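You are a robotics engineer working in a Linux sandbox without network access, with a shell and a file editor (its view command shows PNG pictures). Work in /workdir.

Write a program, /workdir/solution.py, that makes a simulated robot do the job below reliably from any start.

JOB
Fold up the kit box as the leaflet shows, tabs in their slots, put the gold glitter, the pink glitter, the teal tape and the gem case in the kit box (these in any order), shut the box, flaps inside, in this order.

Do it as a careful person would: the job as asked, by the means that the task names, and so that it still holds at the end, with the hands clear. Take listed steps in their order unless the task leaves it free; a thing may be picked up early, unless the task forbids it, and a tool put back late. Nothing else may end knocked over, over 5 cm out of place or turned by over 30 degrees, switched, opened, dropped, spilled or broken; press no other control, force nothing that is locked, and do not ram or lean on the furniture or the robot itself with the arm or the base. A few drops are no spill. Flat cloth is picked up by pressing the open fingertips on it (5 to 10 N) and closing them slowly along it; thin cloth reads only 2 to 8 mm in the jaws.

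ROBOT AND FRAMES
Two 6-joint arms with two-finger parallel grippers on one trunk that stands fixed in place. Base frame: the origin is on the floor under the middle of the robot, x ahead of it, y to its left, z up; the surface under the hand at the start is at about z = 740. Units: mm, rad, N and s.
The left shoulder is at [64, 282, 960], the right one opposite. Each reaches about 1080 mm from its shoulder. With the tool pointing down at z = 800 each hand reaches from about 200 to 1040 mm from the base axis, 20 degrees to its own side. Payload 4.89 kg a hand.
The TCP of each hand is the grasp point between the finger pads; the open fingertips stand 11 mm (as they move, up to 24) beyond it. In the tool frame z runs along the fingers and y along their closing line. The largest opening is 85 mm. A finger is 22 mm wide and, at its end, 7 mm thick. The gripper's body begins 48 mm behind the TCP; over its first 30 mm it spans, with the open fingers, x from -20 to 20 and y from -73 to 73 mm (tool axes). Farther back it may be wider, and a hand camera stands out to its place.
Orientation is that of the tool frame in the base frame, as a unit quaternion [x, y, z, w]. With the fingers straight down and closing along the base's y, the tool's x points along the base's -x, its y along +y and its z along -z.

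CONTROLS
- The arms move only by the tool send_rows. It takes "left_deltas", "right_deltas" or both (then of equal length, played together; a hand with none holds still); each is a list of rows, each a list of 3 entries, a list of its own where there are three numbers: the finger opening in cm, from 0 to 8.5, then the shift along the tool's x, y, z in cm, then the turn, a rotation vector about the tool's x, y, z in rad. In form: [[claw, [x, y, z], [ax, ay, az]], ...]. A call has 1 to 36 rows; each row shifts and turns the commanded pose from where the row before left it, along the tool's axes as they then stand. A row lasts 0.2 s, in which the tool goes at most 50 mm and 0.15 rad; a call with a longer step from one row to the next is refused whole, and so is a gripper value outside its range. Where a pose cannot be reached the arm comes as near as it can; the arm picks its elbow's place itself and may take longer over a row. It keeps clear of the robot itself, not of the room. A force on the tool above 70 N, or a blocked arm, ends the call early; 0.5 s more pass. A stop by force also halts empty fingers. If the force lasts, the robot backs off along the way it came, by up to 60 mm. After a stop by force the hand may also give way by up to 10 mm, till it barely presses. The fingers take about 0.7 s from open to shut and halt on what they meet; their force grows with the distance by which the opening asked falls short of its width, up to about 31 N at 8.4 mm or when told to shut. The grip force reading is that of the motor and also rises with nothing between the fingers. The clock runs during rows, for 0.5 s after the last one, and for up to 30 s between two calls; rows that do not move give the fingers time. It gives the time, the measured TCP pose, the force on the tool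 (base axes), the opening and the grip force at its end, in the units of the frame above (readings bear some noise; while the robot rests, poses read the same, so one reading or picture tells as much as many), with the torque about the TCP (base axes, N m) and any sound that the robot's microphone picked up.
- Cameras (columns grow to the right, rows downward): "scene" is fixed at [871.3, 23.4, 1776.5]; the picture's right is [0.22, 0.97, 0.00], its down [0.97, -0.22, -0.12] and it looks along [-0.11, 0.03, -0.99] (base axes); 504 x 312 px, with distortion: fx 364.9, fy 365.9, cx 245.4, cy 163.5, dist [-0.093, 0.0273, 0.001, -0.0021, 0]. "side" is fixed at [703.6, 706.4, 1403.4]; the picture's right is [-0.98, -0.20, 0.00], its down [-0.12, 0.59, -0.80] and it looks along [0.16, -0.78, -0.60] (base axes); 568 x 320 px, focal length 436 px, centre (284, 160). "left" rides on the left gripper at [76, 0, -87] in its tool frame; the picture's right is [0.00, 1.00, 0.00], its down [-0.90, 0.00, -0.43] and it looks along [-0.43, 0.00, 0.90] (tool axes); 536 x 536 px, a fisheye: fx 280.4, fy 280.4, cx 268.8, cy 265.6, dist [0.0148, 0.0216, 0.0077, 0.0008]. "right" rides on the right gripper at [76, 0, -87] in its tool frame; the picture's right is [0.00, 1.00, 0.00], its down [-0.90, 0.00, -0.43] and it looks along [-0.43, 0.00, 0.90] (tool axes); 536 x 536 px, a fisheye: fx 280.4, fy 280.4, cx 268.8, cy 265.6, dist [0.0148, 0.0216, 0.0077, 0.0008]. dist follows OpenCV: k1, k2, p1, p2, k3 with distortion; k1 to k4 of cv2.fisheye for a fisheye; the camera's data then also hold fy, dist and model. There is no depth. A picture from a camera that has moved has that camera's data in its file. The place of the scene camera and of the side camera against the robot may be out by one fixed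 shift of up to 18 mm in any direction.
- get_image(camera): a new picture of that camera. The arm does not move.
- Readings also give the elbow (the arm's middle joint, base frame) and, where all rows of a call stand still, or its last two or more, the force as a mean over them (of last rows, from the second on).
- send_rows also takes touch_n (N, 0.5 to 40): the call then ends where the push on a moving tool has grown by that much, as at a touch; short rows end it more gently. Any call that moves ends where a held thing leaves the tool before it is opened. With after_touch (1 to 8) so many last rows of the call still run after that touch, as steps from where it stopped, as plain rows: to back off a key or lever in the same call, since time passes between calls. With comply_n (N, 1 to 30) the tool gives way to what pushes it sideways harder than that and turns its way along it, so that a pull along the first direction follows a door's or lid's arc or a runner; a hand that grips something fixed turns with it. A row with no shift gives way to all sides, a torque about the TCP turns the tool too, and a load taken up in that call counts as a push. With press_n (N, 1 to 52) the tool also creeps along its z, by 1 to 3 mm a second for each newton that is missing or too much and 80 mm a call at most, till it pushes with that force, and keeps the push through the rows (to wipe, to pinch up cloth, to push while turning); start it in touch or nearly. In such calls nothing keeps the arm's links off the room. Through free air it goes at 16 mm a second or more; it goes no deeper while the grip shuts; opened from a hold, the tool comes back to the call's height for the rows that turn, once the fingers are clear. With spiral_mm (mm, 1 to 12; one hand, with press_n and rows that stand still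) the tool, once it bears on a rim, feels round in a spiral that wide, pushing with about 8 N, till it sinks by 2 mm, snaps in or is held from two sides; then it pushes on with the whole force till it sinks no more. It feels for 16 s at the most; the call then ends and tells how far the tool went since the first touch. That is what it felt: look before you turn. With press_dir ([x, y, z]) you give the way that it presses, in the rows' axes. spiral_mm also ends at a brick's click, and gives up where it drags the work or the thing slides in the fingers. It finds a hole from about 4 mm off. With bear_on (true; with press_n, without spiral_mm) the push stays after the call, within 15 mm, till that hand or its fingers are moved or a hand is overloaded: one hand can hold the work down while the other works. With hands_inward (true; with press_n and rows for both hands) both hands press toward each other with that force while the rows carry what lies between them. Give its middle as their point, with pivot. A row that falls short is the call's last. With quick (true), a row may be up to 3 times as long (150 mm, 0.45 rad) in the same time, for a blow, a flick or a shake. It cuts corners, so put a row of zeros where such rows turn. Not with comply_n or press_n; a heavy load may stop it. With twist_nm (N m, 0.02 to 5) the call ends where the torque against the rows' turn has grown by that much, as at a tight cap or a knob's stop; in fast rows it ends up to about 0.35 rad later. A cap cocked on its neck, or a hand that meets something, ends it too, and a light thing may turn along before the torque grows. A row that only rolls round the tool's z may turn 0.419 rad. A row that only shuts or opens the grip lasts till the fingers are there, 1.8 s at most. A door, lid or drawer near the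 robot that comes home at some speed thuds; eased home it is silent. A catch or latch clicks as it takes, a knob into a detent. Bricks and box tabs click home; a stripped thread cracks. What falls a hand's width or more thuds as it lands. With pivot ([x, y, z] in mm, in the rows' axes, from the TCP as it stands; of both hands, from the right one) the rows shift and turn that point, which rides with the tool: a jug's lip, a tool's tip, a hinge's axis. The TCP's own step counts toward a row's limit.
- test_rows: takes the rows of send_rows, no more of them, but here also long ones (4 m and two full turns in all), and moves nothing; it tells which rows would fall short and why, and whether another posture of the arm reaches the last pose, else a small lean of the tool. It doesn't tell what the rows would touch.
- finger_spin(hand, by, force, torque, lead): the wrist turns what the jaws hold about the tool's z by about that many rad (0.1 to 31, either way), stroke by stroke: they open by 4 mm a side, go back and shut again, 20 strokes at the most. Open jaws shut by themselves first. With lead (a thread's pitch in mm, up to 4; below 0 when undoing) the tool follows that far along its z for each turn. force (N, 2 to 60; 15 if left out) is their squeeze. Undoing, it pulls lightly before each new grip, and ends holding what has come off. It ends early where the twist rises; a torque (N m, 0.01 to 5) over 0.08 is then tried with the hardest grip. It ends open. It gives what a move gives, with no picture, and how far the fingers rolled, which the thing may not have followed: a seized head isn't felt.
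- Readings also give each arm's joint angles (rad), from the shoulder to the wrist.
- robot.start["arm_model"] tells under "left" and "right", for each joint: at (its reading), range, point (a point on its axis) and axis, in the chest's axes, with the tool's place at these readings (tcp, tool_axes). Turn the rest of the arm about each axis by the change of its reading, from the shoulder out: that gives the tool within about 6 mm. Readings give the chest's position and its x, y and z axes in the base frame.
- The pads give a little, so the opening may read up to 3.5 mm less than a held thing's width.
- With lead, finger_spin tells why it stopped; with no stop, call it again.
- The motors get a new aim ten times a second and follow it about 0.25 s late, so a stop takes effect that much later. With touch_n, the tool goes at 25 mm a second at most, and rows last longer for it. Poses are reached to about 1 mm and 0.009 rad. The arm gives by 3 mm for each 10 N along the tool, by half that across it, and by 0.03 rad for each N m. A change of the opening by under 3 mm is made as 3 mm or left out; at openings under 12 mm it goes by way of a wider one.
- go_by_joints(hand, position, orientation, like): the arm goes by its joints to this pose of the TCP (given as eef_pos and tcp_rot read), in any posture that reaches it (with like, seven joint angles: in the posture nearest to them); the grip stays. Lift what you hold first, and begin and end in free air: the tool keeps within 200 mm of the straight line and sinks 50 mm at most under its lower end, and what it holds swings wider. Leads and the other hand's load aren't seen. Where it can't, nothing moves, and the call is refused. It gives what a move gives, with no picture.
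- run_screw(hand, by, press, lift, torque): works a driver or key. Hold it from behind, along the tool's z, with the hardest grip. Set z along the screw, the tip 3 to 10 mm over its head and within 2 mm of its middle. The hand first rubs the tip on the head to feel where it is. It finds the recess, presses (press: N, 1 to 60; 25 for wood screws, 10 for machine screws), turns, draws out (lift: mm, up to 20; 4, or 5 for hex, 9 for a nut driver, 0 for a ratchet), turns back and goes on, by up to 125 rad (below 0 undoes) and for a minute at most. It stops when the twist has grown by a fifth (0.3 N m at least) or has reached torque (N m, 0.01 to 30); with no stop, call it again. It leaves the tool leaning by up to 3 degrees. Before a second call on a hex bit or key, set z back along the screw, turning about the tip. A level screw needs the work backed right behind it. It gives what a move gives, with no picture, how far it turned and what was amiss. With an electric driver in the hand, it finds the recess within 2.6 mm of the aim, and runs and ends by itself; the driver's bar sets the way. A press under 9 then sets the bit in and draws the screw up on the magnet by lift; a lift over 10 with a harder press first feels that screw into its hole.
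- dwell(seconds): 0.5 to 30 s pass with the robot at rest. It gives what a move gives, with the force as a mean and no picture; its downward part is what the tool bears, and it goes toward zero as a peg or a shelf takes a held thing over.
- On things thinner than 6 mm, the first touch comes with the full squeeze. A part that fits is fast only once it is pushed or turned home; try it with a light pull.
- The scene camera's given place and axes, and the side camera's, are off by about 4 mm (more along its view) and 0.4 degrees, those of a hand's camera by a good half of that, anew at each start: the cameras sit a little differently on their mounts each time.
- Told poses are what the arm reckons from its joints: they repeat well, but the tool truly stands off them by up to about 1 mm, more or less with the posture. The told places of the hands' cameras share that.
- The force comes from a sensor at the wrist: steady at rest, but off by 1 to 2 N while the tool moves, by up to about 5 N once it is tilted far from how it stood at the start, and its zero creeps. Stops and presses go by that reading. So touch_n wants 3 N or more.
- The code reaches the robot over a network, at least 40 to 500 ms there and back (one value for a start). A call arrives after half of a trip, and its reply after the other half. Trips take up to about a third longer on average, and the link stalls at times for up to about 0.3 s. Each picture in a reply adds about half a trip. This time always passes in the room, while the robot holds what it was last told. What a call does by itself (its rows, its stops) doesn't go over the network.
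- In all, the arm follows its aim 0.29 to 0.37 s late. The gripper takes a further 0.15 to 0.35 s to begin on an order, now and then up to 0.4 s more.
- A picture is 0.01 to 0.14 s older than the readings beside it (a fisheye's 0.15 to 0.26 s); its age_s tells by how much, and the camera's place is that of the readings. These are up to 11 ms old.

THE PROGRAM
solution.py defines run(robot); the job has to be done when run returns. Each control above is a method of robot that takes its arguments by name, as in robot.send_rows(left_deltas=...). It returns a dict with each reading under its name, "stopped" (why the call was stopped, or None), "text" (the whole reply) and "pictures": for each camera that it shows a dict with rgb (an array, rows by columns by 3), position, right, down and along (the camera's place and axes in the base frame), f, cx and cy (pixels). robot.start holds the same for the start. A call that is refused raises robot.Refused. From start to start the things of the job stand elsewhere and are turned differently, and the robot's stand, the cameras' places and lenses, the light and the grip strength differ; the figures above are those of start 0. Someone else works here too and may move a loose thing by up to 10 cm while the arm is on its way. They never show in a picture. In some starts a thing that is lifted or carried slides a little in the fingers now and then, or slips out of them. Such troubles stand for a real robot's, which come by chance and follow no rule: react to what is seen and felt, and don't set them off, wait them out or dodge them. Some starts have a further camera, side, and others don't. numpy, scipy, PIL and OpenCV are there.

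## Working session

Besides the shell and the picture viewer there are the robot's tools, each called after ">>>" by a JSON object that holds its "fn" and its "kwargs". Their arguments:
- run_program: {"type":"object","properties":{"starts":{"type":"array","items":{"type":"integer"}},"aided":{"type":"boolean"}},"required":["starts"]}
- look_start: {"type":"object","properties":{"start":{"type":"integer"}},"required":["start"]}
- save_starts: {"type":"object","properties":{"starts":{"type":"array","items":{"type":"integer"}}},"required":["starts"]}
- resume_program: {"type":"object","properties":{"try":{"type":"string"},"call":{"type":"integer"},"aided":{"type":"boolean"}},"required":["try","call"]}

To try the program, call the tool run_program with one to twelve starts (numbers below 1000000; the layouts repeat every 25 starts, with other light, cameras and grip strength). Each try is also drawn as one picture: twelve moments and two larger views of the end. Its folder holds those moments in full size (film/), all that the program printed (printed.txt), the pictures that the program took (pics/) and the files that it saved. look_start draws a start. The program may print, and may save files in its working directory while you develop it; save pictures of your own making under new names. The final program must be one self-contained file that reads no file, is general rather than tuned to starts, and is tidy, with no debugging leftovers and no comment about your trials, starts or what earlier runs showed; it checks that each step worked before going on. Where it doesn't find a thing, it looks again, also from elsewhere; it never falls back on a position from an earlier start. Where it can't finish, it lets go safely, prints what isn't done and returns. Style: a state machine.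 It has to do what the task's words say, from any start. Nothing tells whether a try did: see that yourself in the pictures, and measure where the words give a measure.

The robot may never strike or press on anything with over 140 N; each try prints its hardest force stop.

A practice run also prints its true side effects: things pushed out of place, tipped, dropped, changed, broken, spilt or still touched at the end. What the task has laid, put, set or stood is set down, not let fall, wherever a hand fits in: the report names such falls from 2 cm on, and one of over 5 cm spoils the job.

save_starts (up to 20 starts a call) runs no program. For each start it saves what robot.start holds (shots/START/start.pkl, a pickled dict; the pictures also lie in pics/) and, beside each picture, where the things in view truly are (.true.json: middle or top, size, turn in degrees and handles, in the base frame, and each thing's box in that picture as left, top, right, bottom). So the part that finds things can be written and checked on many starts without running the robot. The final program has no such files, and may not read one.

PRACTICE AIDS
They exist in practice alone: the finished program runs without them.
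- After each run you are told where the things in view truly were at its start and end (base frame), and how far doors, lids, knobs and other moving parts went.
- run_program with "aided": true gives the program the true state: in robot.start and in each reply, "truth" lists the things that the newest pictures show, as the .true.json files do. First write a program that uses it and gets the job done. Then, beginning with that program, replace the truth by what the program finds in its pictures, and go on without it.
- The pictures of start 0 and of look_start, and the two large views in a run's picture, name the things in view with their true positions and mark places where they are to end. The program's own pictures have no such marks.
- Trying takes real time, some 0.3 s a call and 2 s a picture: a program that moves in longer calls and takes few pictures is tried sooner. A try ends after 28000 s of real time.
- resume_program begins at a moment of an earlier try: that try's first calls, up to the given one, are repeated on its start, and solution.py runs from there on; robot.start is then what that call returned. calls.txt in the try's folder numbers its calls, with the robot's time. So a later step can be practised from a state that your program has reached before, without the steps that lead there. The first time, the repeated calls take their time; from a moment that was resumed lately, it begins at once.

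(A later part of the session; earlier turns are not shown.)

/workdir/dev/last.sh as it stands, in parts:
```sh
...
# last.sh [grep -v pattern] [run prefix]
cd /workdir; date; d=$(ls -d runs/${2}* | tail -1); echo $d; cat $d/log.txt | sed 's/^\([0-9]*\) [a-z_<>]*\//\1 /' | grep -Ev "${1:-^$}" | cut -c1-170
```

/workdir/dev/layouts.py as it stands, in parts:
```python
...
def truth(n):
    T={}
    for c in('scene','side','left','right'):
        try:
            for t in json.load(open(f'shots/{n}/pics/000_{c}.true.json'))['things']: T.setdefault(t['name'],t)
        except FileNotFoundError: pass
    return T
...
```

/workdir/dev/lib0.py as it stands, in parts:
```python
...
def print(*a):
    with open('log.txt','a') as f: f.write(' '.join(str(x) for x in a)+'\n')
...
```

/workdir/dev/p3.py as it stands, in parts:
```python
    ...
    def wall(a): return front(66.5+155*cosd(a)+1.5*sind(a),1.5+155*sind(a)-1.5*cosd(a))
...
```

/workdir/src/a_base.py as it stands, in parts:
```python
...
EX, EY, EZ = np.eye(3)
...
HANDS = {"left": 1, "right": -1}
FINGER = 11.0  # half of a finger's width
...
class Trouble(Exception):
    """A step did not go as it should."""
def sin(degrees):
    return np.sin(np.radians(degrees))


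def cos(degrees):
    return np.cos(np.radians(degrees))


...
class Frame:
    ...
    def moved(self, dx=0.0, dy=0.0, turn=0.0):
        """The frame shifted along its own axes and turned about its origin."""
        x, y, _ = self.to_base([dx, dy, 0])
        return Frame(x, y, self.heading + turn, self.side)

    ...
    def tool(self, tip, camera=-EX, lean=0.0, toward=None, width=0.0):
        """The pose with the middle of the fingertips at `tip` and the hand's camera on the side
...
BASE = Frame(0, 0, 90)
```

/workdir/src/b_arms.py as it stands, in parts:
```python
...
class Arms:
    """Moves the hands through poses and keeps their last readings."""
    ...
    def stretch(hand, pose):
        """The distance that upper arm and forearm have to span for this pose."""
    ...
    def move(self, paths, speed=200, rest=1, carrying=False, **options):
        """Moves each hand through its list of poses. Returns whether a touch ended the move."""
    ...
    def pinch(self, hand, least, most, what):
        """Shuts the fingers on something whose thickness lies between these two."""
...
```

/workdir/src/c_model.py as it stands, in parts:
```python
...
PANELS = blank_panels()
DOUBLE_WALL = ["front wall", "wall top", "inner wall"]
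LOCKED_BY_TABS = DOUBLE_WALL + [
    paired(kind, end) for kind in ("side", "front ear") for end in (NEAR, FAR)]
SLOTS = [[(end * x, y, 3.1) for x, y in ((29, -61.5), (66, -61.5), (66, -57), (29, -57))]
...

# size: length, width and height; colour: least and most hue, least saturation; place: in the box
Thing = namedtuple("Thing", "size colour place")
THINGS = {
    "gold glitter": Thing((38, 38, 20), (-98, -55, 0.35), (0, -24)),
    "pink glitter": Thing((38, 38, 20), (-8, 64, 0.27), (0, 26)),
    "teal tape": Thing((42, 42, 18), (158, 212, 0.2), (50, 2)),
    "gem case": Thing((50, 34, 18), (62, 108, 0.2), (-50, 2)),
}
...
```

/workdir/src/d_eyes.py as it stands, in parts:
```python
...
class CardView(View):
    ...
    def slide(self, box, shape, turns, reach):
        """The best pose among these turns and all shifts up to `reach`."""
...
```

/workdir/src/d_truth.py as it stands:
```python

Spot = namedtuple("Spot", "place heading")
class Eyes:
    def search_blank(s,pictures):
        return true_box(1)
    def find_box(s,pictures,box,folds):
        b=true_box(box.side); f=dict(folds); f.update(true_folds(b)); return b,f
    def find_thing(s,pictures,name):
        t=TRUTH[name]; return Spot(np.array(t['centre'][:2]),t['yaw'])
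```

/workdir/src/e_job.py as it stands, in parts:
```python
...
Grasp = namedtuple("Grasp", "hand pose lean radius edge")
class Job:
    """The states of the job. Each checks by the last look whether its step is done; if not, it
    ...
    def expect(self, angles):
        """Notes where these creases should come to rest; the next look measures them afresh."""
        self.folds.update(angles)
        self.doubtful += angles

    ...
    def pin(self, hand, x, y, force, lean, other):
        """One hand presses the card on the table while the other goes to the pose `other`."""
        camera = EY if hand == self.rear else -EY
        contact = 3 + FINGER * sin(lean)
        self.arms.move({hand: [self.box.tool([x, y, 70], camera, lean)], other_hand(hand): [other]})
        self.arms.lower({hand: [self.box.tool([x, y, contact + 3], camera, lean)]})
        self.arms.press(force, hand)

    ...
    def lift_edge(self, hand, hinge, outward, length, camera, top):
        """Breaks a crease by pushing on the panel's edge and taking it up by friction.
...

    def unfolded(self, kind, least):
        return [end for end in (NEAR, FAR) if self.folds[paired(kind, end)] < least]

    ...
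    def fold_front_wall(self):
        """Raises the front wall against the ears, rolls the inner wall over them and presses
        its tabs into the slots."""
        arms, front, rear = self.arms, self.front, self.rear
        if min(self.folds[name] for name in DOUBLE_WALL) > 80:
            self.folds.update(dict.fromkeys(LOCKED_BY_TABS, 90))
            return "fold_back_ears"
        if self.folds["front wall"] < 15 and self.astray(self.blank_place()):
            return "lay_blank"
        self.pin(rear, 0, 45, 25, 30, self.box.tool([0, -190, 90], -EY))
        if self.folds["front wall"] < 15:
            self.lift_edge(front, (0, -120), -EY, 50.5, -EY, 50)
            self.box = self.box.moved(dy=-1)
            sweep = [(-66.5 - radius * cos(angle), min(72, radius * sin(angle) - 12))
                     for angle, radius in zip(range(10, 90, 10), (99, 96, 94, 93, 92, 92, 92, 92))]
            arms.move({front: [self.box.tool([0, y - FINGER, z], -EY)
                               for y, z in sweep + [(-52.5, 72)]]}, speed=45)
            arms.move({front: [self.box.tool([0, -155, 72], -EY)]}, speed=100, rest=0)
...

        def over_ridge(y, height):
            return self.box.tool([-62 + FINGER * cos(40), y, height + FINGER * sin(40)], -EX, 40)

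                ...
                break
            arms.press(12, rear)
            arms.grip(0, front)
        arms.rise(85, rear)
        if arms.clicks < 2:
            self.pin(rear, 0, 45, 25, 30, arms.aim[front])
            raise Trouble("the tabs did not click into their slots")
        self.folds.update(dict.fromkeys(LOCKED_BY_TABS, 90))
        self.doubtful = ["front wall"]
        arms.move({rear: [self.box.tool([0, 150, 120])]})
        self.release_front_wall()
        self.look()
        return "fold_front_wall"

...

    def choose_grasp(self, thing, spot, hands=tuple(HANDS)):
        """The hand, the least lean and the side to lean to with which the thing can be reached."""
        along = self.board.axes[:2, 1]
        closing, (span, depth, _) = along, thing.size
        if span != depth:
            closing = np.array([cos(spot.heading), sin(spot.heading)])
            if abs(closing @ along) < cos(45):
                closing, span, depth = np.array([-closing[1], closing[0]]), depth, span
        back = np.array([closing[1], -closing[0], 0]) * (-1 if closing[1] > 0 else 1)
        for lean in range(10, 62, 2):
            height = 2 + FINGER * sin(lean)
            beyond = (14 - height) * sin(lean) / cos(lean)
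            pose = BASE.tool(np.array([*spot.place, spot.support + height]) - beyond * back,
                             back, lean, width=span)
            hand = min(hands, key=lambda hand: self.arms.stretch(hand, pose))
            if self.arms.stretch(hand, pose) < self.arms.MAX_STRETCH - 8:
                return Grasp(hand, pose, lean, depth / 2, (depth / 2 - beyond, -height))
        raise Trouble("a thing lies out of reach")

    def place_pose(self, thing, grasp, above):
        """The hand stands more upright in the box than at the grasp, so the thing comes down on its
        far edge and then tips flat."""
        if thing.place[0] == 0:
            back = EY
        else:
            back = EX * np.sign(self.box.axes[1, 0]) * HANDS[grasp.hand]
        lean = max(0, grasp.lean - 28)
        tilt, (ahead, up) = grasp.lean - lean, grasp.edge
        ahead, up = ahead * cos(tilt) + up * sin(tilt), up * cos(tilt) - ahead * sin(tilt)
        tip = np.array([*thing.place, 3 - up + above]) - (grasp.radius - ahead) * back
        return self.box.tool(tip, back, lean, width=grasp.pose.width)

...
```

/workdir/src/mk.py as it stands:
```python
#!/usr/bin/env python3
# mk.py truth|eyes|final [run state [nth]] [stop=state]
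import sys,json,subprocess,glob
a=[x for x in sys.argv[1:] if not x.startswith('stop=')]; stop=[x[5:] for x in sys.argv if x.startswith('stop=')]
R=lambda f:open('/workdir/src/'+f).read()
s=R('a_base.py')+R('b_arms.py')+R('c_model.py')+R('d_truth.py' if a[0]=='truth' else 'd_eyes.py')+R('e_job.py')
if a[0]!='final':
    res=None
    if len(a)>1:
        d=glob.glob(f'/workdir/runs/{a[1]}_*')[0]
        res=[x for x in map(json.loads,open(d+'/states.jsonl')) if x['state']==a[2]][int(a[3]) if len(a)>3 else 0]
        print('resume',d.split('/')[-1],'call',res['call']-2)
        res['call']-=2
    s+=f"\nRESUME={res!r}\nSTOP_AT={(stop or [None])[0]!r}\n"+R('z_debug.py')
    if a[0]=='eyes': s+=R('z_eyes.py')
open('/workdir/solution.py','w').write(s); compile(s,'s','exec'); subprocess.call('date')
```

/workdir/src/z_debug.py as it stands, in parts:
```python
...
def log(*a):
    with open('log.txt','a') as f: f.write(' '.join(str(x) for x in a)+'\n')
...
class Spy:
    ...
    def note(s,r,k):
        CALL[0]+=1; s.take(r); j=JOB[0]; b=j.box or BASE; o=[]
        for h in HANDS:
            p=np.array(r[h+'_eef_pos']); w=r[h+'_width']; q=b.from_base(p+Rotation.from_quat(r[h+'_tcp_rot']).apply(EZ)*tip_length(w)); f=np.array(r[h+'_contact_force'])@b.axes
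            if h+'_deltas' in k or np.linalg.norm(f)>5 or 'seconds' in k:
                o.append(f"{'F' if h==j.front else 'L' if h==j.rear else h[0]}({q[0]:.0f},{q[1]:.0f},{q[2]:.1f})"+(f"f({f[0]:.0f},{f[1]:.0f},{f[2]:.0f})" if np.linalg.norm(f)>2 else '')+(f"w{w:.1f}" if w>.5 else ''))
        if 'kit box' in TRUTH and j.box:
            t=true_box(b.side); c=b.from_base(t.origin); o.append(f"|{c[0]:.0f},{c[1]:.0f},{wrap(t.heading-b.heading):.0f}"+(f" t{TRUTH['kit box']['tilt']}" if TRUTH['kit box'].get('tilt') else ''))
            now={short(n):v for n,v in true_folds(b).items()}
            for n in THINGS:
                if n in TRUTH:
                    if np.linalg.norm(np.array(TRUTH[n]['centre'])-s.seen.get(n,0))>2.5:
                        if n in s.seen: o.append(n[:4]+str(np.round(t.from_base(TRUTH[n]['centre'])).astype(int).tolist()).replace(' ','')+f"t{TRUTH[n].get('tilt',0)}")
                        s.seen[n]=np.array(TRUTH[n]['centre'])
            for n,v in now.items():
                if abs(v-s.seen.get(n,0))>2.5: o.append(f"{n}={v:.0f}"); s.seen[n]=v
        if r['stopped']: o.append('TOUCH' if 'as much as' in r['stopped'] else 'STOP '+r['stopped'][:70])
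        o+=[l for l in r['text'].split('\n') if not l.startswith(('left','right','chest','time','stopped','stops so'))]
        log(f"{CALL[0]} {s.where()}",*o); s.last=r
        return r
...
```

```bash
cd /workdir; for s in 038_start2 038_start5 038_start9 038_start10 037_start4 035_start0; do echo "--- $s"; awk '/== fold_front_wall/{c++} c==1' runs/$s/log.txt | sed 's/^\([0-9]*\) [a-z_<>]*\//\1 /; s/fold_front_wall://; s/ L([^)]*)f([^)]*)//; s/STOP.*/STOP/' | cut -c1-110 | awk '/w4[3-9]/{c++} c>=2' | head -12; done; ls runs/038_start13/film; grep -n "finger_force\|side" runs/038_start13/printed.txt | head -3; ls runs/038_start13/pics | head -5;  ls runs/038_start3/pics | head -5
```

```text
--- 038_start2
102 1014 F(51,-91,75.5)f(1,-2,1)w44.0 |3,1,0 IW=52 WT=7 FW=75
103 1015 F(51,-52,57.0)f(-1,-1,5)w47.2 |3,1,0 nFE=91 IW=69 WT=12 FW=91 fFE=91
104 1018 F(51,-52,44.1)f(2,-0,6)w40.3 |3,1,0 IW=100 FW=88
105 1018 F(51,-52,37.1)f(-1,1,15)w38.1 |3,1,0 IW=117
106 1018 F(51,-52,32.9)f(-4,5,24)w38.7 |3,1,0 WT=19
107 1018 F(51,-52,23.3)f(-0,12,15)w41.6 |3,-0,-0 IW=120 WT=32 fS=86
108 1018 F(51,-55,18.5)f(-1,-1,3)w39.2 |3,-2,-1 IW=123 WT=45 nS=87 STOP
109 1018 F(51,-57,18.4)f(-5,12,11)w35.5 |3,-2,-1 WT=57 FW=91
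110 grip:210 F(52,-66,14.0)f(-1,-5,5)w9.1 |3,-2,-1
111 rise:233 L(0,42,66.0) F(53,-64,14.0)f(0,-2,5)w9.1 |3,-0,0
112 rise:233 L(0,42,80.5) F(53,-64,14.0)f(-0,-2,5)w9.1 |3,-0,0
113 1026 F(53,-63,14.0)f(-0,-2,5)w9.1 |3,-0,0 t1 IW=120
--- 038_start5
105 1014 F(52,-93,75.1)f(0,-2,2)w44.0 |3,0,0 IW=57 FW=70 WT=8
106 1015 F(52,-53,56.7)f(0,1,4)w46.5 |3,0,0 nFE=91 IW=73 FW=91 WT=13 fFE=91
107 1018 F(52,-53,42.8)f(1,1,4)w41.5 |3,0,0 IW=104 FW=87
108 1018 F(52,-52,34.8)f(-1,4,12)w36.0 |3,0,-0 IW=120 FW=90
109 1018 F(52,-53,31.3)f(-5,6,22)w34.5 |3,0,-0 WT=25
110 1018 F(53,-55,22.7)f(-1,10,14)w31.2 |3,0,0 nS=87 IW=123 WT=46 fS=87
111 1018 F(52,-62,12.8)f(0,3,1)w16.5 |3,-1,-0 IW=119 WT=52
112 grip:210 F(52,-63,10.6)f(-3,3,-0)w9.2 |3,-1,-0 WT=58
113 rise:233 |4,-1,0
114 rise:233 |4,-1,-0
115 1026 |4,-1,-0
116 lower:203 |4,-1,-0
--- 038_start9
102 1014 F(51,-92,76.4)w43.9 |1,1,0 IW=56 WT=8 FW=71
103 1015 F(51,-52,56.5)f(1,0,4)w45.5 |1,1,0 IW=74 nFE=91 WT=12 FW=91 fFE=91
104 1018 F(51,-52,44.0)f(-0,1,5)w40.3 |1,1,0 IW=102
105 1018 F(51,-52,35.9)f(-1,2,13)w35.6 |1,1,0 IW=120
106 1018 F(51,-54,32.7)f(-8,0,25)w30.4 |1,1,0 WT=28
107 1018 F(51,-58,15.1)w19.1 |1,1,0 nS=87 IW=124 WT=40 fS=87 STOP
108 1018 F(51,-58,15.1)f(-3,1,2)w18.5 |1,0,-0
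109 1018 F(51,-61,13.9)f(-3,4,1)w13.2 |2,0,-0 WT=50
110 grip:210 F(51,-63,13.2)f(-3,-1,1)w9.2 |2,0,-0 WT=58
111 rise:233 L(-0,43,66.4) |3,0,-0 t1 IW=121
112 rise:233 L(0,43,79.9) |3,0,-0 t1
113 1026 |3,0,-0 t1
--- 038_start10
102 1014 F(51,-92,75.3)f(1,-2,1)w43.9 |1,1,-0 WT=7 IW=55 FW=73
103 1015 F(51,-53,56.2)f(0,0,4)w46.4 |1,1,-0 nFE=91 WT=12 IW=73 FW=90 fFE=91
104 1018 F(50,-53,43.0)f(-1,0,4)w40.0 |1,1,-0 IW=108 FW=88
105 1018 F(51,-52,36.4)f(-3,3,13)w35.2 |1,1,-0 WT=15 IW=121
106 1018 F(51,-56,21.9)w23.2 |1,1,-0 WT=29 IW=125 fS=87 STOP
107 1018 F(52,-55,22.5)f(1,2,0)w25.9 |1,1,-0 WT=25 STOP
108 1018 F(52,-56,20.6)f(-1,2,2)w25.9 |1,1,-0
109 1018 F(52,-58,14.6)f(1,2,2)w19.6 |1,1,-0 nS=87 WT=39 STOP
110 1018 F(52,-59,14.3)f(-0,4,2)w19.6 |1,1,-0 FW=90
111 1018 F(52,-62,12.2)f(0,5,-0)w13.7 |0,-0,-1 WT=49
112 grip:210 F(52,-64,11.8)f(-2,-1,-0)w9.2 |0,-0,-1 WT=58 IW=122
113 rise:233 L(-0,43,67.2) |1,-0,-0
--- 037_start4
100 570 F(52,-92,75.1)f(2,-2,1)w44.4 |3,0,-0 IW=56 WT=8 FW=73
101 571 F(53,-53,56.1)f(0,0,5)w47.3 |3,0,-0 IW=74 WT=12 FW=90 fFE=90
102 574 F(53,-52,43.1)f(1,-0,5)w41.1 |3,0,-0 IW=104 FW=87
103 574 F(53,-52,34.4)f(-1,2,11)w37.6 |3,0,-0 IW=126 FW=90
104 574 F(53,-53,31.1)f(-3,5,22)w35.2 |3,0,-0 WT=24
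105 574 F(53,-54,24.1)f(-3,11,20)w35.5 |3,0,-0 WT=42
106 574 F(53,-55,20.1)f(-1,14,14)w34.0 |3,-1,-1 IW=122 nS=87 WT=55 fS=87
107 grip:202 F(52,-64,11.6)f(-1,-2,2)w9.2 |3,-1,-1 WT=58
108 rise:220 L(0,43,66.7) |3,0,-0
109 rise:220 L(0,43,79.8) |3,0,-0
110 584 L(-54,-59,79.4) |3,0,0
111 lower:195 L(-54,-59,69.3) |3,0,0
--- 035_start0
98 561 F(52,-92,76.0)f(-0,-1,2)w43.9 |2,0,0 IW=51 WT=7 FW=75
99 562 F(52,-54,56.3)f(-1,1,5)w46.9 |2,0,0 IW=70 WT=12 FW=90 fFE=90
100 565 F(52,-52,44.3)f(1,0,5)w40.8 |2,0,0 IW=98
101 565 F(52,-53,37.8)f(-2,1,15)w37.1 |2,0,0 IW=119
102 565 F(52,-54,34.8)f(-6,5,27)w36.4 |2,0,0 WT=17
103 565 F(53,-53,25.1)f(-3,13,19)w39.4 |2,0,0 IW=123 WT=31
104 565 F(52,-56,21.3)f(1,16,14)w38.4 |2,-2,-0 WT=43 fS=87
105 grip:202 F(52,-66,14.1)f(3,-1,2)w9.2 |2,-2,0 WT=58 nS=88 STOP
106 grip:202 F(52,-65,14.1)f(-0,-8,3)w9.2 |2,-2,0
107 rise:217 F(52,-62,13.8)f(1,-1,5)w9.2 |3,2,0 IW=120
108 576 L(-53,-64,79.7) F(52,-62,13.8)f(1,0,6)w9.2 |2,2,0
109 lower:195 F(52,-62,13.8)f(1,-0,5)w9.2 |2,2,0
00_0s.png
01_17s.png
02_56s.png
03_107s.png
04_167s.png
05_236s.png
06_367s.png
07_525s.png
08_686s.png
09_771s.png
10_832s.png
11_942s.png
000_left.json
000_left.png
000_right.json
000_right.png
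000_scene.json
000_left.json
000_left.png
000_right.json
000_right.png
000_scene.json
```

```bash
cd /workdir/src; cat > ../dev/ed.py <<'EOF'
class Ed:
    def __init__(s,p): s.p='/workdir/src/'+p; s.s=open(s.p).read()
    def __enter__(s): return s
    def __exit__(s,t,*a):
        if t is None: open(s.p,'w').write(s.s)
    def rep(s,a,b,n=1):
        assert s.s.count(a)==n,(a,s.s.count(a)); s.s=s.s.replace(a,b)
    def between(s,a,b,new):
        i=s.s.index(a); j=s.s.index(b,i) if b else len(s.s); s.s=s.s[:i]+new+s.s[j:]
EOF
python3 - <<'EOF'
exec(open('/workdir/dev/ed.py').read())
with Ed('e_job.py') as e:
    e.between('''        self.pin(rear, 0, 45, 25, 30, self.box.tool([0, -190, 90], -EY))''','''        def over_ridge''','''        self.pin(rear, 0, 45, 25, 30, self.box.tool([0, -190, 110], -EY))
        self.roll_inner_wall()

''')
    e.rep('''    def unfolded(self, kind, least):''','''    def astride_pose(self, angles, width=None):
        """The leading finger rests near the inner wall's edge when the doubled wall's three creases
        have these angles; the other finger is just outside the front wall."""
        headings = np.cumsum(angles)
        by_its_back = headings[2] < 180
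        lengths = np.array([50, 6.9, 44 if by_its_back else 37])
        y = -66.5 - lengths @ cos(headings) - 1.5 * sin(headings[2]) - 7 * by_its_back
        z = 1.5 + lengths @ sin(headings) - 1.5 * cos(headings[2])
        width = width or y + 70
        return self.box.tool([52, y - width / 2, z], width=width)

    def roll_inner_wall(self):
        """Raises the front wall and rolls the inner wall down behind it, till both are pinched.
        The fingertip keeps to one spot of the card, since it would jam rather than slide."""
        arms, front = self.arms, self.front
        if self.folds["front wall"] < 15:
            self.lift_edge(front, (0, -120), -EY, 50.5, -EY, 50)
            self.box = self.box.moved(dy=-1)
            sweep = [(-66.5 - radius * cos(angle), min(72, radius * sin(angle) - 12))
                     for angle, radius in zip(range(10, 90, 10), (99, 96, 94, 93, 92, 92, 92, 92))]
            self.expect(dict(zip(DOUBLE_WALL, (45, 8, 70))))
            arms.move({front: [self.box.tool([0, y - FINGER, z], -EY)
                               for y, z in sweep + [(-52.5, 72)]]}, speed=45)
            arms.move({front: [self.box.tool([0, -155, 72], -EY)]}, speed=100, rest=0)
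            way = [(33, 1, 33), (48, 3, 39), (62, 5, 45), (76, 7, 52), (86, 9, 58), (90, 11, 72)]
            clear = -20 * self.box.axes[:, 1]
        else:
            way = np.linspace([self.folds[name] for name in DOUBLE_WALL], (88, 12, 90), 5)[:-1]
            clear = 25 * EZ
            self.expect({name: self.folds[name] for name in DOUBLE_WALL})
        first = self.astride_pose(way[0], 50)
        arms.move({front: [first._replace(position=first.position + clear)]}, rest=3)
        arms.move({front: [self.astride_pose(angles, 50) for angles in way]}, speed=50)
        for angles in (12, 90), (13, 106), (15, 120), (27, 120), (38, 120), (48, 120), (57, 120):
            arms.move({front: [self.astride_pose((90, *angles))]}, speed=25, rest=2)
        arms.pinch(front, 6, 13, "the doubled front wall")

    def unfolded(self, kind, least):''')
with Ed('z_debug.py') as e:
    e.rep("'STOP '+r['stopped'][:70]","'LOST' if 'left the tool' in r['stopped'] else 'STOP '+r['stopped'][:70]")
EOF
./mk.py eyes 038_start3 2>/dev/null; sed -i 's/{a\[1\]}_\*/{a[1]}*/' mk.py; ./mk.py eyes 038_start3 fold_front_wall stop=fold_back_ears
cat > ../dev/lg.sh <<'EOF'
#!/bin/bash
# lg.sh run from-regex count [drop-hand]
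cd /workdir; d=$(ls -d runs/${1}* | tail -1); awk "/$2/{c=1} c" $d/log.txt | sed 's/^\([0-9]*\) [a-z_<>]*\//\1 /' | sed "s/ ${4:-Q}([^)]*)\(f([^)]*)\)\?\(w[0-9.]*\)\?//; s/ [a-z_]*:\([0-9]*\) / :\1 /" | head -${3:-50} | cut -c1-140
EOF
chmod +x ../dev/lg.sh
```

```text
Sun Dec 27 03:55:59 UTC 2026
resume 038_start3 call 96
```

>>> {"fn": "resume_program", "kwargs": {"try": "038_start3", "call": 96, "aided": true}}

```text
start 3: the program ran to its end; ended at 331 s after 48 calls; force stops 0; side effects: none; picture: runs/039_start3/film.png
truly, at the start (base frame, mm): kit box middle [774.0, -114.0, 741.0], turned -17.0 degrees; gold glitter middle [1002.0, 64.0, 758.0], turned -97.0 degrees; kit box inside top [774.0, -112.0, 743.0], turned -17.0 degrees; pink glitter middle [984.0, -85.0, 758.0], turned -97.0 degrees; teal tape middle [993.0, -11.0, 757.0], turned -97.0 degrees; gem case middle [975.0, -164.0, 757.0], turned -97.0 degrees; kit box left lid wing middle [729.0, 88.0, 741.0], turned to 0.0 degrees (shut 90.0, open 0.0); kit box left back ear middle [693.0, 5.0, 741.0], turned to 0.0 degrees (shut 90.0, open 0.0); kit box left front ear middle [641.0, -171.0, 741.0], turned to -0.0 degrees (shut 90.0, open 0.0); kit box left side middle [667.0, -82.0, 741.0], turned to -0.0 degrees (shut 90.0, open 0.0); kit box inner wall middle [732.0, -256.0, 741.0], turned to -0.0 degrees (shut 90.0, open 0.0); kit box wall top middle [740.0, -229.0, 741.0], turned to -0.0 degrees (shut 90.0, open 0.0); kit box front wall middle [748.0, -202.0, 741.0], turned to -0.0 degrees (shut 90.0, open 0.0); kit box lid middle [825.0, 57.0, 741.0], turned to -0.0 degrees (shut 90.0, open 0.0); kit box lid flap middle [848.0, 136.0, 741.0], turned to 0.0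 degrees (shut 90.0, open 0.0); kit box back wall middle [800.0, -26.0, 741.0], turned to -0.0 degrees (shut 90.0, open 0.0)
truly, at the end (base frame, mm): kit box middle [751.0, -107.0, 742.0], turned -1.0 degrees; gold glitter middle [1002.0, 64.0, 758.0], turned -97.0 degrees; kit box inside top [751.0, -105.0, 743.0], turned -1.0 degrees; pink glitter middle [984.0, -85.0, 758.0], turned -97.0 degrees; teal tape middle [993.0, -11.0, 757.0], turned -97.0 degrees; gem case middle [975.0, -164.0, 757.0], turned -97.0 degrees; kit box wall top middle [750.0, -170.0, 791.0], turned to 93.5 degrees (shut 90.0, open 0.0); kit box front wall middle [749.0, -173.0, 767.0], turned to 89.4 degrees (shut 90.0, open 0.0); kit box inner wall middle [750.0, -166.0, 766.0], turned to 85.7 degrees (shut 90.0, open 0.0); kit box left front ear middle [692.0, -169.0, 767.0], turned to 89.6 degrees (shut 90.0, open 0.0); kit box right front ear middle [807.0, -171.0, 767.0], turned to 89.6 degrees (shut 90.0, open 0.0); kit box lid middle [754.0, 72.0, 742.0], turned to 0.1 degrees (shut 90.0, open 0.0); kit box left side middle [664.0, -105.0, 767.0], turned to 89.8 degrees (shut 90.0, open 0.0); kit box left back ear middle [660.0, -14.0, 766.0], turned to -12.2 degrees (shut 90.0, open 0.0); kit box back wall middle [752.0, -15.0, 742.0], turned to -0.0 degrees (shut 90.0, open 0.0); kit box right side middle [837.0, -108.0, 767.0], turned to 89.8 degrees (shut 90.0, open 0.0)
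truly, parts that move: kit box left lid wing turns from 90 (shut) to 0 (open) degrees: 0 at the start, 0 to 0 on the way, 0 at the end; kit box left back ear turns from 90 (shut) to 0 (open) degrees: 0 at the start, -26.9 to 0.1 on the way, -12.2 at the end; kit box left front ear turns from 90 (shut) to 0 (open) degrees: -0 at the start, -26.9 to 148.5 on the way, 89.6 at the end; kit box left side turns from 90 (shut) to 0 (open) degrees: -0 at the start, -0 to 145.8 on the way, 89.8 at the end; kit box inner wall turns from 90 (shut) to 0 (open) degrees: -0 at the start, -0 to 122.6 on the way, 85.7 at the end; kit box wall top turns from 90 (shut) to 0 (open) degrees: -0 at the start, -0 to 95.1 on the way, 93.5 at the end; kit box front wall turns from 90 (shut) to 0 (open) degrees: -0 at the start, -0.2 to 90.6 on the way, 89.4 at the end; kit box lid turns from 90 (shut) to 0 (open) degrees: -0 at the start, -0.3 to 0.1 on the way, 0.1 at the end
```

```bash
cd /workdir; dev/lg.sh 039 lift_edge 60 L
```

```text
103 :826 F(-1,-192,70.5) |0,1,-0
104 :203 F(-1,-192,6.9) |0,1,-0
105 :830 F(0,-192,-0.1) |0,1,-0 TOUCH
106 :833 F(-0,-181,-0.0)f(-1,-8,2) |1,1,-0
107 :839 F(0,-180,-0.1)f(1,-16,2) |1,3,-0
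108 :846 F(0,-156,40.7)f(-0,-10,9) |2,4,-0 WT=12 IW=47
109 :848 F(-1,-192,1.3) |2,4,-0 WT=0 IW=20
110 :920 F(0,-63,73.3)f(2,-1,3) |2,2,-0 FW=73 WT=13 IW=65
111 :922 F(0,-154,71.2) |2,1,-0 FW=34 WT=1 IW=32
112 :930 F(52,-185,70.8)w50.5 |2,1,-0
113 :931 F(53,-53,65.1)f(2,-1,3)w50.5 |2,1,-0 nFE=91 fFE=91 FW=91 WT=12 IW=69
114 :933 F(53,-49,51.8)f(1,0,4)w41.5 |2,1,-0 IW=89
115 :933 F(53,-50,41.1)f(0,0,4)w38.8 |2,1,-0 IW=105
116 :933 F(53,-52,35.2)f(1,4,8)w34.0 |2,1,-0 IW=114
117 :933 F(53,-52,31.5)f(-0,6,9)w30.5 |2,1,-0 WT=19
118 :933 F(53,-54,27.1)f(0,8,10)w27.2 |2,1,-0 WT=26 IW=118
119 :933 F(53,-58,21.2)f(1,5,4)w19.5 |2,0,-0 nS=87 WT=38 fS=87 IW=122
120 :933 F(53,-60,19.5)f(-1,-0,2)w16.5 |2,0,-0 WT=43 LOST
121 :933 F(52,-61,18.4)f(1,7,1)w14.0 |2,0,-0 WT=48
122 :210 F(52,-64,17.9)f(2,1,1)w9.2 |2,0,-0 WT=58
123 :233 |1,-1,-0
124 :233 |1,-1,-0
125 :1043 |1,-1,0
126 :203 |1,-1,0
127 :224 |1,-1,0 t1
128 :1048 F(52,-66,17.7)f(3,3,0)w9.2 |2,-2,-0 t2 WT=61 IW=118
129 :210 F(52,-67,18.5)w13.2 |2,-3,-0 t2 nS=90 WT=95 fS=90 IW=85 heard: click, click
130 :1050 F(52,-67,18.6)w13.2 |2,-3,-0 t2
131 :233 |2,-3,-0
132 :233 |2,-3,-0
133 :1061 |2,-3,-0
134 :210 F(53,-67,18.9)w34.5 |2,-3,-0
135 :233 F(52,-67,64.3)w34.5 |2,-3,-0
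136 :770 F(53,-65,63.6) |2,-3,-0
137 :203 F(52,-65,58.5) |2,-3,-0
138 :224 F(53,-65,51.6)f(-12,-2,40) |2,-3,-0
139 :773 F(53,-65,51.5)f(-11,-2,44) |3,-3,-0
140 :233 F(53,-65,56.5) |3,-3,-0
141 :233 F(53,-65,80.8) |3,-3,-0
142 :686 F(-10,-65,166.0) |3,-3,-0
LOOK d(2,-2,-0) m0.62 err(-0.9,0.2,0.3) FW90/89
== fold_front_wall after call 144 t=330
== fold_back_ears after call 144 t=330
stopped as asked
== end 330.5
```

```bash
cd /workdir/src; mkdir -p ../dev/faults; python3 - <<'EOF'
exec(open('/workdir/dev/ed.py').read())
with Ed('mk.py') as e:
    e.rep("if not x.startswith('stop=')]","if '=' not in x]")
    e.rep("    if a[0]=='eyes': s+=R('z_eyes.py')","    for x in sys.argv:\n        if x.startswith('fault='): s+=R('../dev/faults/'+x[6:]+'.py')")
EOF
cat > ../dev/faults/roll.py <<'EOF'

_roll=Job.roll_inner_wall; N=[0]
def roll(s):
    _roll(s); N[0]+=1
    if N[0]<3: raise Trouble('injected')
Job.roll_inner_wall=roll
EOF
./mk.py eyes 038_start3 fold_front_wall stop=fold_back_ears fault=roll
cd ..; python3 - <<'EOF'
DEBUG={}
for f in('a_base','b_arms','c_model'): exec(open(f'/workdir/src/{f}.py').read())
import sys; sys.path.insert(0,'dev')
from layouts import truth
def best(p,along,turn=0):
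    c=np.array([cos(along+turn),sin(along+turn)]); back=np.array([c[1],-c[0],0])*(-1 if c[1]>0 else 1); R=[]
    for lean in range(10,70,2):
        h=2+FINGER*sin(lean); b=(14-h)*sin(lean)/cos(lean); pose=BASE.tool(np.array([*p,8+h])-b*back,back,lean,width=42)
        R.append((min(Arms.stretch(k,pose) for k in HANDS),lean))
    ok=[l for s,l in R if s<797]
    return (ok[0] if ok else None),round(min(R)[0])
for n in range(25):
    T=truth(n); o=[]
    for k in THINGS:
        l,m=best(T[k]['centre'][:2],T['gem case']['yaw'])
        if l is None or l>=40: o.append(f"{k[:4]}{T[k]['centre'][:2]} {l},{m} turn20:{min(best(T[k]['centre'][:2],T['gem case']['yaw'],t)[::-1] for t in(-20,20))}")
    if o: print(n,*o)
EOF
```

```text
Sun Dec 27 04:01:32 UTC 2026
resume 038_start3 call 96
4 pink[1020.0, 20.0] 46,788 turn20:(770, 38)
10 teal[1021.0, 16.0] None,797 turn20:(774, 40)
```

>>> {"fn": "resume_program", "kwargs": {"try": "038_start3", "call": 96, "aided": true}}

```text
start 3: the program ran to its end; ended at 679 s after 190 calls; force stops 0; side effects: kb box is still touched; kb box inner is still touched; picture: runs/040_start3/film.png
truly, at the start (base frame, mm): kit box middle [774.0, -114.0, 741.0], turned -17.0 degrees; gold glitter middle [1002.0, 64.0, 758.0], turned -97.0 degrees; kit box inside top [774.0, -112.0, 743.0], turned -17.0 degrees; pink glitter middle [984.0, -85.0, 758.0], turned -97.0 degrees; teal tape middle [993.0, -11.0, 757.0], turned -97.0 degrees; gem case middle [975.0, -164.0, 757.0], turned -97.0 degrees; kit box left lid wing middle [729.0, 88.0, 741.0], turned to 0.0 degrees (shut 90.0, open 0.0); kit box left back ear middle [693.0, 5.0, 741.0], turned to 0.0 degrees (shut 90.0, open 0.0); kit box left front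 ear middle [641.0, -171.0, 741.0], turned to -0.0 degrees (shut 90.0, open 0.0); kit box left side middle [667.0, -82.0, 741.0], turned to -0.0 degrees (shut 90.0, open 0.0); kit box inner wall middle [732.0, -256.0, 741.0], turned to -0.0 degrees (shut 90.0, open 0.0); kit box wall top middle [740.0, -229.0, 741.0], turned to -0.0 degrees (shut 90.0, open 0.0); kit box front wall middle [748.0, -202.0, 741.0], turned to -0.0 degrees (shut 90.0, open 0.0); kit box lid middle [825.0, 57.0, 741.0], turned to -0.0 degrees (shut 90.0, open 0.0); kit box lid flap middle [848.0, 136.0, 741.0], turned to 0.0 degrees (shut 90.0, open 0.0); kit box back wall middle [800.0, -26.0, 741.0], turned to -0.0 degrees (shut 90.0, open 0.0)
truly, at the end (base frame, mm): kit box middle [759.0, -103.0, 741.0], turned -3.0 degrees; gold glitter middle [1002.0, 64.0, 758.0], turned -97.0 degrees; kit box inside top [759.0, -101.0, 743.0], turned -3.0 degrees; pink glitter middle [984.0, -85.0, 758.0], turned -97.0 degrees; teal tape middle [993.0, -11.0, 757.0], turned -97.0 degrees; gem case middle [975.0, -164.0, 757.0], turned -97.0 degrees; kit box right front ear middle [813.0, -170.0, 766.0], turned to 87.7 degrees (shut 90.0, open 0.0); kit box back wall middle [763.0, -11.0, 741.0], turned to 0.2 degrees (shut 90.0, open 0.0); kit box inner wall middle [756.0, -173.0, 791.0], turned to 87.5 degrees (shut 90.0, open 0.0); kit box front wall middle [755.0, -184.0, 762.0], turned to 54.7 degrees (shut 90.0, open 0.0); kit box wall top middle [754.0, -198.0, 786.0], turned to 34.4 degrees (shut 90.0, open 0.0); kit box right side middle [845.0, -107.0, 767.0], turned to 90.2 degrees (shut 90.0, open 0.0); kit box left back ear middle [671.0, -8.0, 766.0], turned to -12.0 degrees (shut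 90.0, open 0.0); kit box right back ear middle [854.0, -16.0, 766.0], turned to -10.4 degrees (shut 90.0, open 0.0); kit box left side middle [673.0, -99.0, 767.0], turned to 90.2 degrees (shut 90.0, open 0.0); kit box left front ear middle [699.0, -164.0, 766.0], turned to 87.7 degrees (shut 90.0, open 0.0)
truly, parts that move: kit box left lid wing turns from 90 (shut) to 0 (open) degrees: 0 at the start, 0 to 0 on the way, 0 at the end; kit box left back ear turns from 90 (shut) to 0 (open) degrees: 0 at the start, -12.2 to 0 on the way, -12 at the end; kit box left front ear turns from 90 (shut) to 0 (open) degrees: -0 at the start, -0 to 104.1 on the way, 87.7 at the end; kit box left side turns from 90 (shut) to 0 (open) degrees: -0 at the start, -0 to 90.4 on the way, 90.2 at the end; kit box inner wall turns from 90 (shut) to 0 (open) degrees: -0 at the start, -0 to 124 on the way, 87.5 at the end; kit box wall top turns from 90 (shut) to 0 (open) degrees: -0 at the start, -0.3 to 58.2 on the way, 34.4 at the end; kit box front wall turns from 90 (shut) to 0 (open) degrees: -0 at the start, -0.2 to 90.6 on the way, 54.7 at the end; kit box lid turns from 90 (shut) to 0 (open) degrees: -0 at the start, -0.4 to -0 on the way, -0.1 at the end
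fold_front_wall: injected
fold_front_wall: the doubled front wall is not between the fingers
fold_front_wall: injected
fold_front_wall: the doubled front wall is not between the fingers
fold_front_wall: the doubled front wall is not between the fingers
fold_front_wall: the doubled front wall is not between the fingers
fold_front_wall: the doubled front wall is not between the fingers
fold_front_wall: the doubled front wall is not between the fingers
not done: fold_front_wall
```

```bash
cd /workdir; dev/lg.sh 040 TROUBLE 70 L | grep -v ":233\|:203\|:224"
```

```text
!! TROUBLE fold_front_wall injected
124 :210 F(52,-63,19.9)f(1,2,2)w30.0 |2,-0,-0 WT=44 IW=114
128 :686 F(-8,-65,164.3) |2,-0,-0
LOOK d(1,-1,-0) m0.57 err(-0.8,-1.2,-0.0) FW54/52 WT32/26 IW66/72
== fold_front_wall after call 130 t=308
131 :745 F(1,-190,109.4) |1,1,0
134 :930 F(52,-90,96.3)w49.5 |2,1,0
135 :931 F(51,-63,58.7)w49.5 |2,1,0
136 :933 F(52,-50,54.4)f(0,-1,3)w42.5 |2,1,0 FW=60 WT=31 IW=83
137 :933 F(52,-52,51.5)f(-4,-3,17)w40.5 |2,1,0 fFE=88 nS=90 WT=37 fS=90
138 :933 F(53,-57,49.9)f(-7,-9,32)w37.5 |2,1,0 WT=40
139 :933 F(53,-56,50.1)f(-7,-2,41)w36.0 |2,1,0 WT=46 IW=75
140 :933 F(52,-56,30.8)f(-1,3,8)w47.2 |2,1,0 WT=36 IW=85
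141 :933 F(53,-57,29.0)f(-1,6,10)w48.5 |2,1,0
142 :933 F(53,-59,27.8)f(-1,7,10)w48.8 |2,1,0 FW=58
143 :210 F(53,-60,27.3)f(-1,5,10)w48.8 |2,1,0
144 :210 F(53,-60,27.2)f(-1,5,10)w48.8 |2,1,0
145 :210 F(53,-61,27.2)f(-1,5,10)w48.5 |2,1,0
146 :210 F(53,-61,27.2)f(-1,4,10)w48.5 |2,1,0
!! TROUBLE fold_front_wall the doubled front wall is not between the fingers
147 :210 F(53,-60,36.5)f(0,1,4)w73.2 |2,1,0 fFE=83 FW=36 nS=87 WT=33 IW=90
152 :686 F(-8,-65,163.5) |2,1,0
LOOK d(2,-0,0) m0.58 err(-0.2,-1.4,-0.0) FW40/41 WT126/26 IW72/72
== fold_front_wall after call 154 t=367
155 :745 F(0,-190,110.5) |0,1,0
158 :930 F(52,-102,34.0)f(-2,-0,4)w55.2 |1,1,0 FW=37 WT=34 IW=88
159 :931 F(52,-66,47.9)f(-0,-1,3)w52.5 |1,1,0 nFE=104 fFE=95 FW=65 WT=31
160 :933 F(51,-49,54.2)w40.5 |1,1,0 nFE=89 fFE=89 FW=85 WT=28 IW=74
161 :933 F(52,-51,43.1)w38.0 |1,1,0 WT=31 IW=87
162 :933 F(52,-54,34.6)f(-0,0,2)w32.5 |1,1,0 WT=36 IW=98
163 :933 F(53,-55,29.4)f(1,2,2)w28.5 |1,1,0 IW=106
164 :933 F(52,-57,24.3)f(-1,3,2)w24.0 |1,1,0 FW=89 WT=40 IW=114
165 :933 F(52,-60,21.4)f(-1,4,1)w18.8 |1,1,0 WT=43 IW=122
166 :933 F(52,-62,19.4)f(-1,5,2)w14.0 |1,1,0 WT=49
167 :210 F(53,-63,18.4)f(-0,4,0)w9.2 |1,0,0 WT=58
!! TROUBLE fold_front_wall injected
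168 :210 F(53,-63,20.2)f(-0,2,2)w29.5 |2,0,0 WT=48 IW=114
172 :686 F(-8,-65,165.6) |1,2,0
LOOK d(1,2,-0) m0.46 err(-0.0,0.1,-0.2) FW42/52 WT42/29 IW72/73
== fold_front_wall after call 174 t=410
175 :745 F(-0,-190,109.9) |0,-0,0
178 :930 F(52,-96,86.7)w50.5 |1,-1,0
179 :931 F(51,-65,58.0)w50.5 |1,-1,0
180 :933 F(52,-49,53.8)f(-1,-1,5)w42.0 |1,-1,0 fFE=89 FW=62 WT=34 IW=83
181 :933 F(52,-52,51.7)f(-3,-4,18)w40.8 |1,-1,0 nS=90 WT=37 fS=90
182 :933 F(52,-57,49.6)f(-6,-8,30)w40.0 |1,-0,0
183 :933 F(52,-52,35.6)f(1,7,11)w37.5 |1,-1,0 WT=30 IW=92
184 :933 F(52,-54,30.8)f(0,9,10)w41.2 |1,-1,-0
185 :933 F(52,-56,27.6)f(-0,7,10)w43.2 |1,-1,-0
186 :933 F(53,-59,26.3)f(-0,8,10)w43.5 |2,-1,-0 FW=58
187 :210 F(53,-60,26.2)f(-1,6,10)w44.0 |2,-1,-1
188 :210 F(53,-60,26.2)f(-1,5,10)w44.0 |2,-1,-1
189 :210 F(53,-60,26.1)f(-1,5,10)w44.0 |2,-1,-1
190 :210 F(53,-60,26.1)f(-1,5,10)w44.0 |2,-1,-1
```

```bash
cd /workdir/src; python3 - <<'EOF'
exec(open('/workdir/dev/ed.py').read())
with Ed('e_job.py') as e:
    e.between('    def astride_pose(','    def unfolded(','''    def astride_pose(self, outer, inner):
        """The open fingertips are at these (y, z), one outside the front wall and one inside."""
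        (y, z), (dy, dz) = np.add(outer, inner) / 2, np.subtract(inner, outer)
        return self.box.tool([52, y, z], -EX, np.degrees(np.arctan2(dz, dy)), -EY, np.hypot(dy, dz))

    def raise_flat_wall(self):
        """Breaks the inner wall's crease, then pushes it up and over with the inner finger."""
        arms, front = self.arms, self.front
        self.lift_edge(front, (0, -120), -EY, 50.5, -EY, 50)
        self.box = self.box.moved(dy=-1)
        sweep = [(-66.5 - radius * cos(angle), min(72, radius * sin(angle) - 12))
                 for angle, radius in zip(range(10, 90, 10), (99, 96, 94, 93, 92, 92, 92, 92))]
        self.expect({"front wall": 45})
        self.folds.update({"wall top": 15, "inner wall": 70})
        arms.move({front: [self.box.tool([0, y - FINGER, z], -EY) for y, z in sweep + [(-52.5, 72)]]},
                  speed=45)
        arms.move({front: [self.box.tool([0, -155, 72], -EY)]}, speed=100, rest=0)
        way = [(-160, 72)] + [on_inner_wall(angles) for angles in (
            (33, 1, 33), (48, 3, 39), (62, 5, 45), (76, 7, 52), (86, 9, 58), (90, 11, 72))]
        poses = [self.astride_pose((y - 50, z), (y, z)) for y, z in way]
        arms.move({front: poses[:1]})
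        arms.move({front: poses}, speed=50)

    def raise_sprung_wall(self):
        """The outer finger stands the front wall up, then the inner one comes down on the inner wall."""
        arms, front = self.arms, self.front
        self.expect({"front wall": 45})
        arms.move({front: [self.astride_pose((-122, 90), (-39, 102))]}, rest=2)
        arms.move({front: [self.astride_pose(outer, inner) for outer, inner in (
            ((-122, 16), (-39, 28)), ((-103, 24), (-21, 42)), ((-89, 37), (-10, 66)),
            ((-69, 43), (3, 86)))]}, speed=50)
        for inner in (-12, 86), (-28, 82), (-28, 64):
            arms.move({front: [self.astride_pose((-69, 43), inner)]}, speed=40, rest=2)

    def roll_inner_wall(self):
        """Rolls the inner wall down behind the front wall, till both are pinched. The fingertip
        keeps to one spot of the card, since it would jam rather than slide."""
        for angles in (12, 90), (13, 106), (15, 120), (27, 120), (38, 120), (48, 120), (57, 120):
            y, z = on_inner_wall((90, *angles))
            self.arms.move({self.front: [self.astride_pose((-70, z), (y, z))]}, speed=25, rest=2)
        self.arms.pinch(self.front, 6, 13, "the doubled front wall")

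''')
    e.rep('''        self.roll_inner_wall()
''','''        if self.folds["front wall"] < 15:
            self.raise_flat_wall()
        else:
            self.raise_sprung_wall()
        self.roll_inner_wall()
''')
    e.rep('''        if min(self.folds[name] for name in DOUBLE_WALL) > 80:''','''        if self.folds["front wall"] > 80:''')
    e.rep('''        self.doubtful = ["front wall"]
''','')
    e.between('    def choose_grasp(','    def place_pose(','''    def choose_grasp(self, thing, spot, hands=tuple(HANDS)):
        """The grasp within reach that leans least and comes most squarely at the board."""
        length, width, _ = thing.size
        inward = self.board.axes[:, 0] * -np.sign(self.board.axes[0, 0])
        first, step = (self.board.heading, 10) if length == width else (spot.heading, 90)
        choices = []
        for turn in range(0, 360, step):
            back = np.array([sin(first + turn), -cos(first + turn), 0])
            askew = np.degrees(np.arccos(np.clip(back @ inward, -1, 1)))
            span, depth = (width, length) if turn % 180 else (length, width)
            for lean in range(10, 58, 2) if back[0] < 0.3 else ():
                height = 2 + FINGER * sin(lean)
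                beyond = (14 - height) * sin(lean) / cos(lean)
                tip = np.array([*spot.place, spot.support + height]) - beyond * back
                pose = BASE.tool(tip, back, lean, width=span)
                choices += [(lean + 0.7 * askew + self.arms.stretch(hand, pose) / 1000,
                             Grasp(hand, pose, lean, depth / 2, (depth / 2 - beyond, -height)))
                            for hand in hands
                            if self.arms.stretch(hand, pose) < self.arms.MAX_STRETCH - 8]
        if not choices:
            raise Trouble("a thing lies out of reach")
        return min(choices, key=lambda choice: choice[0])[1]

''')
with Ed('c_model.py') as e:
    e.rep('''DOUBLE_WALL = ["front wall", "wall top", "inner wall"]
LOCKED_BY_TABS = DOUBLE_WALL + [
''','''LOCKED_BY_TABS = ["front wall", "wall top", "inner wall"] + [
''')
    e.rep('''# size: length''','''def on_inner_wall(angles):
    """The (y, z) of the inner face of a fingertip that rests near the inner wall's edge, for these
    angles of the front wall, its top and the inner wall. At first the finger's back touches."""
    headings = np.cumsum(angles)
    thickness = 7 if headings[2] < 180 else 0
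    lengths = np.array([50, 6.9, 37 + thickness])
    return (-66.5 - lengths @ cos(headings) - 1.5 * sin(headings[2]) - thickness,
            1.5 + lengths @ sin(headings) - 1.5 * cos(headings[2]))


# size: length''')
EOF
./mk.py eyes 038_start3 fold_front_wall stop=fold_back_ears fault=roll
```

```text
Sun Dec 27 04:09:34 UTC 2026
resume 038_start3 call 96
```

>>> {"fn": "resume_program", "kwargs": {"try": "038_start3", "call": 96, "aided": true}}

```text
start 3: the program ran to its end; ended at 431 s after 97 calls; force stops 0; side effects: none; picture: runs/041_start3/film.png
truly, at the start (base frame, mm): kit box middle [774.0, -114.0, 741.0], turned -17.0 degrees; gold glitter middle [1002.0, 64.0, 758.0], turned -97.0 degrees; kit box inside top [774.0, -112.0, 743.0], turned -17.0 degrees; pink glitter middle [984.0, -85.0, 758.0], turned -97.0 degrees; teal tape middle [993.0, -11.0, 757.0], turned -97.0 degrees; gem case middle [975.0, -164.0, 757.0], turned -97.0 degrees; kit box left lid wing middle [729.0, 88.0, 741.0], turned to 0.0 degrees (shut 90.0, open 0.0); kit box left back ear middle [693.0, 5.0, 741.0], turned to 0.0 degrees (shut 90.0, open 0.0); kit box left front ear middle [641.0, -171.0, 741.0], turned to -0.0 degrees (shut 90.0, open 0.0); kit box left side middle [667.0, -82.0, 741.0], turned to -0.0 degrees (shut 90.0, open 0.0); kit box inner wall middle [732.0, -256.0, 741.0], turned to -0.0 degrees (shut 90.0, open 0.0); kit box wall top middle [740.0, -229.0, 741.0], turned to -0.0 degrees (shut 90.0, open 0.0); kit box front wall middle [748.0, -202.0, 741.0], turned to -0.0 degrees (shut 90.0, open 0.0); kit box lid middle [825.0, 57.0, 741.0], turned to -0.0 degrees (shut 90.0, open 0.0); kit box lid flap middle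 [848.0, 136.0, 741.0], turned to 0.0 degrees (shut 90.0, open 0.0); kit box back wall middle [800.0, -26.0, 741.0], turned to -0.0 degrees (shut 90.0, open 0.0)
truly, at the end (base frame, mm): kit box middle [754.0, -104.0, 742.0], turned -1.0 degrees; gold glitter middle [1002.0, 64.0, 758.0], turned -97.0 degrees; kit box inside top [754.0, -102.0, 743.0], turned -1.0 degrees; pink glitter middle [984.0, -85.0, 758.0], turned -97.0 degrees; teal tape middle [993.0, -11.0, 757.0], turned -97.0 degrees; gem case middle [975.0, -164.0, 757.0], turned -97.0 degrees; kit box wall top middle [752.0, -167.0, 791.0], turned to 93.7 degrees (shut 90.0, open 0.0); kit box front wall middle [752.0, -170.0, 767.0], turned to 89.4 degrees (shut 90.0, open 0.0); kit box inner wall middle [752.0, -163.0, 766.0], turned to 85.4 degrees (shut 90.0, open 0.0); kit box left front ear middle [695.0, -166.0, 767.0], turned to 89.6 degrees (shut 90.0, open 0.0); kit box left side middle [667.0, -101.0, 767.0], turned to 89.8 degrees (shut 90.0, open 0.0); kit box lid middle [758.0, 75.0, 742.0], turned to 0.1 degrees (shut 90.0, open 0.0); kit box left back ear middle [664.0, -11.0, 767.0], turned to -12.1 degrees (shut 90.0, open 0.0); kit box back wall middle [756.0, -12.0, 742.0], turned to -0.1 degrees (shut 90.0, open 0.0); kit box right side middle [841.0, -106.0, 767.0], turned to 89.8 degrees (shut 90.0, open 0.0); kit box right back ear middle [848.0, -15.0, 767.0], turned to -10.6 degrees (shut 90.0, open 0.0)
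truly, parts that move: kit box left lid wing turns from 90 (shut) to 0 (open) degrees: 0 at the start, 0 to 0 on the way, 0 at the end; kit box left back ear turns from 90 (shut) to 0 (open) degrees: 0 at the start, -12.2 to 0 on the way, -12.1 at the end; kit box left front ear turns from 90 (shut) to 0 (open) degrees: -0 at the start, -0 to 90.1 on the way, 89.6 at the end; kit box left side turns from 90 (shut) to 0 (open) degrees: -0 at the start, -0 to 89.8 on the way, 89.8 at the end; kit box inner wall turns from 90 (shut) to 0 (open) degrees: -0 at the start, -0 to 124 on the way, 85.4 at the end; kit box wall top turns from 90 (shut) to 0 (open) degrees: -0 at the start, -0.4 to 94.9 on the way, 93.7 at the end; kit box front wall turns from 90 (shut) to 0 (open) degrees: -0 at the start, -0.2 to 90.6 on the way, 89.4 at the end; kit box lid turns from 90 (shut) to 0 (open) degrees: -0 at the start, -0.4 to 0.1 on the way, 0.1 at the end
fold_front_wall: injected
fold_front_wall: injected
```

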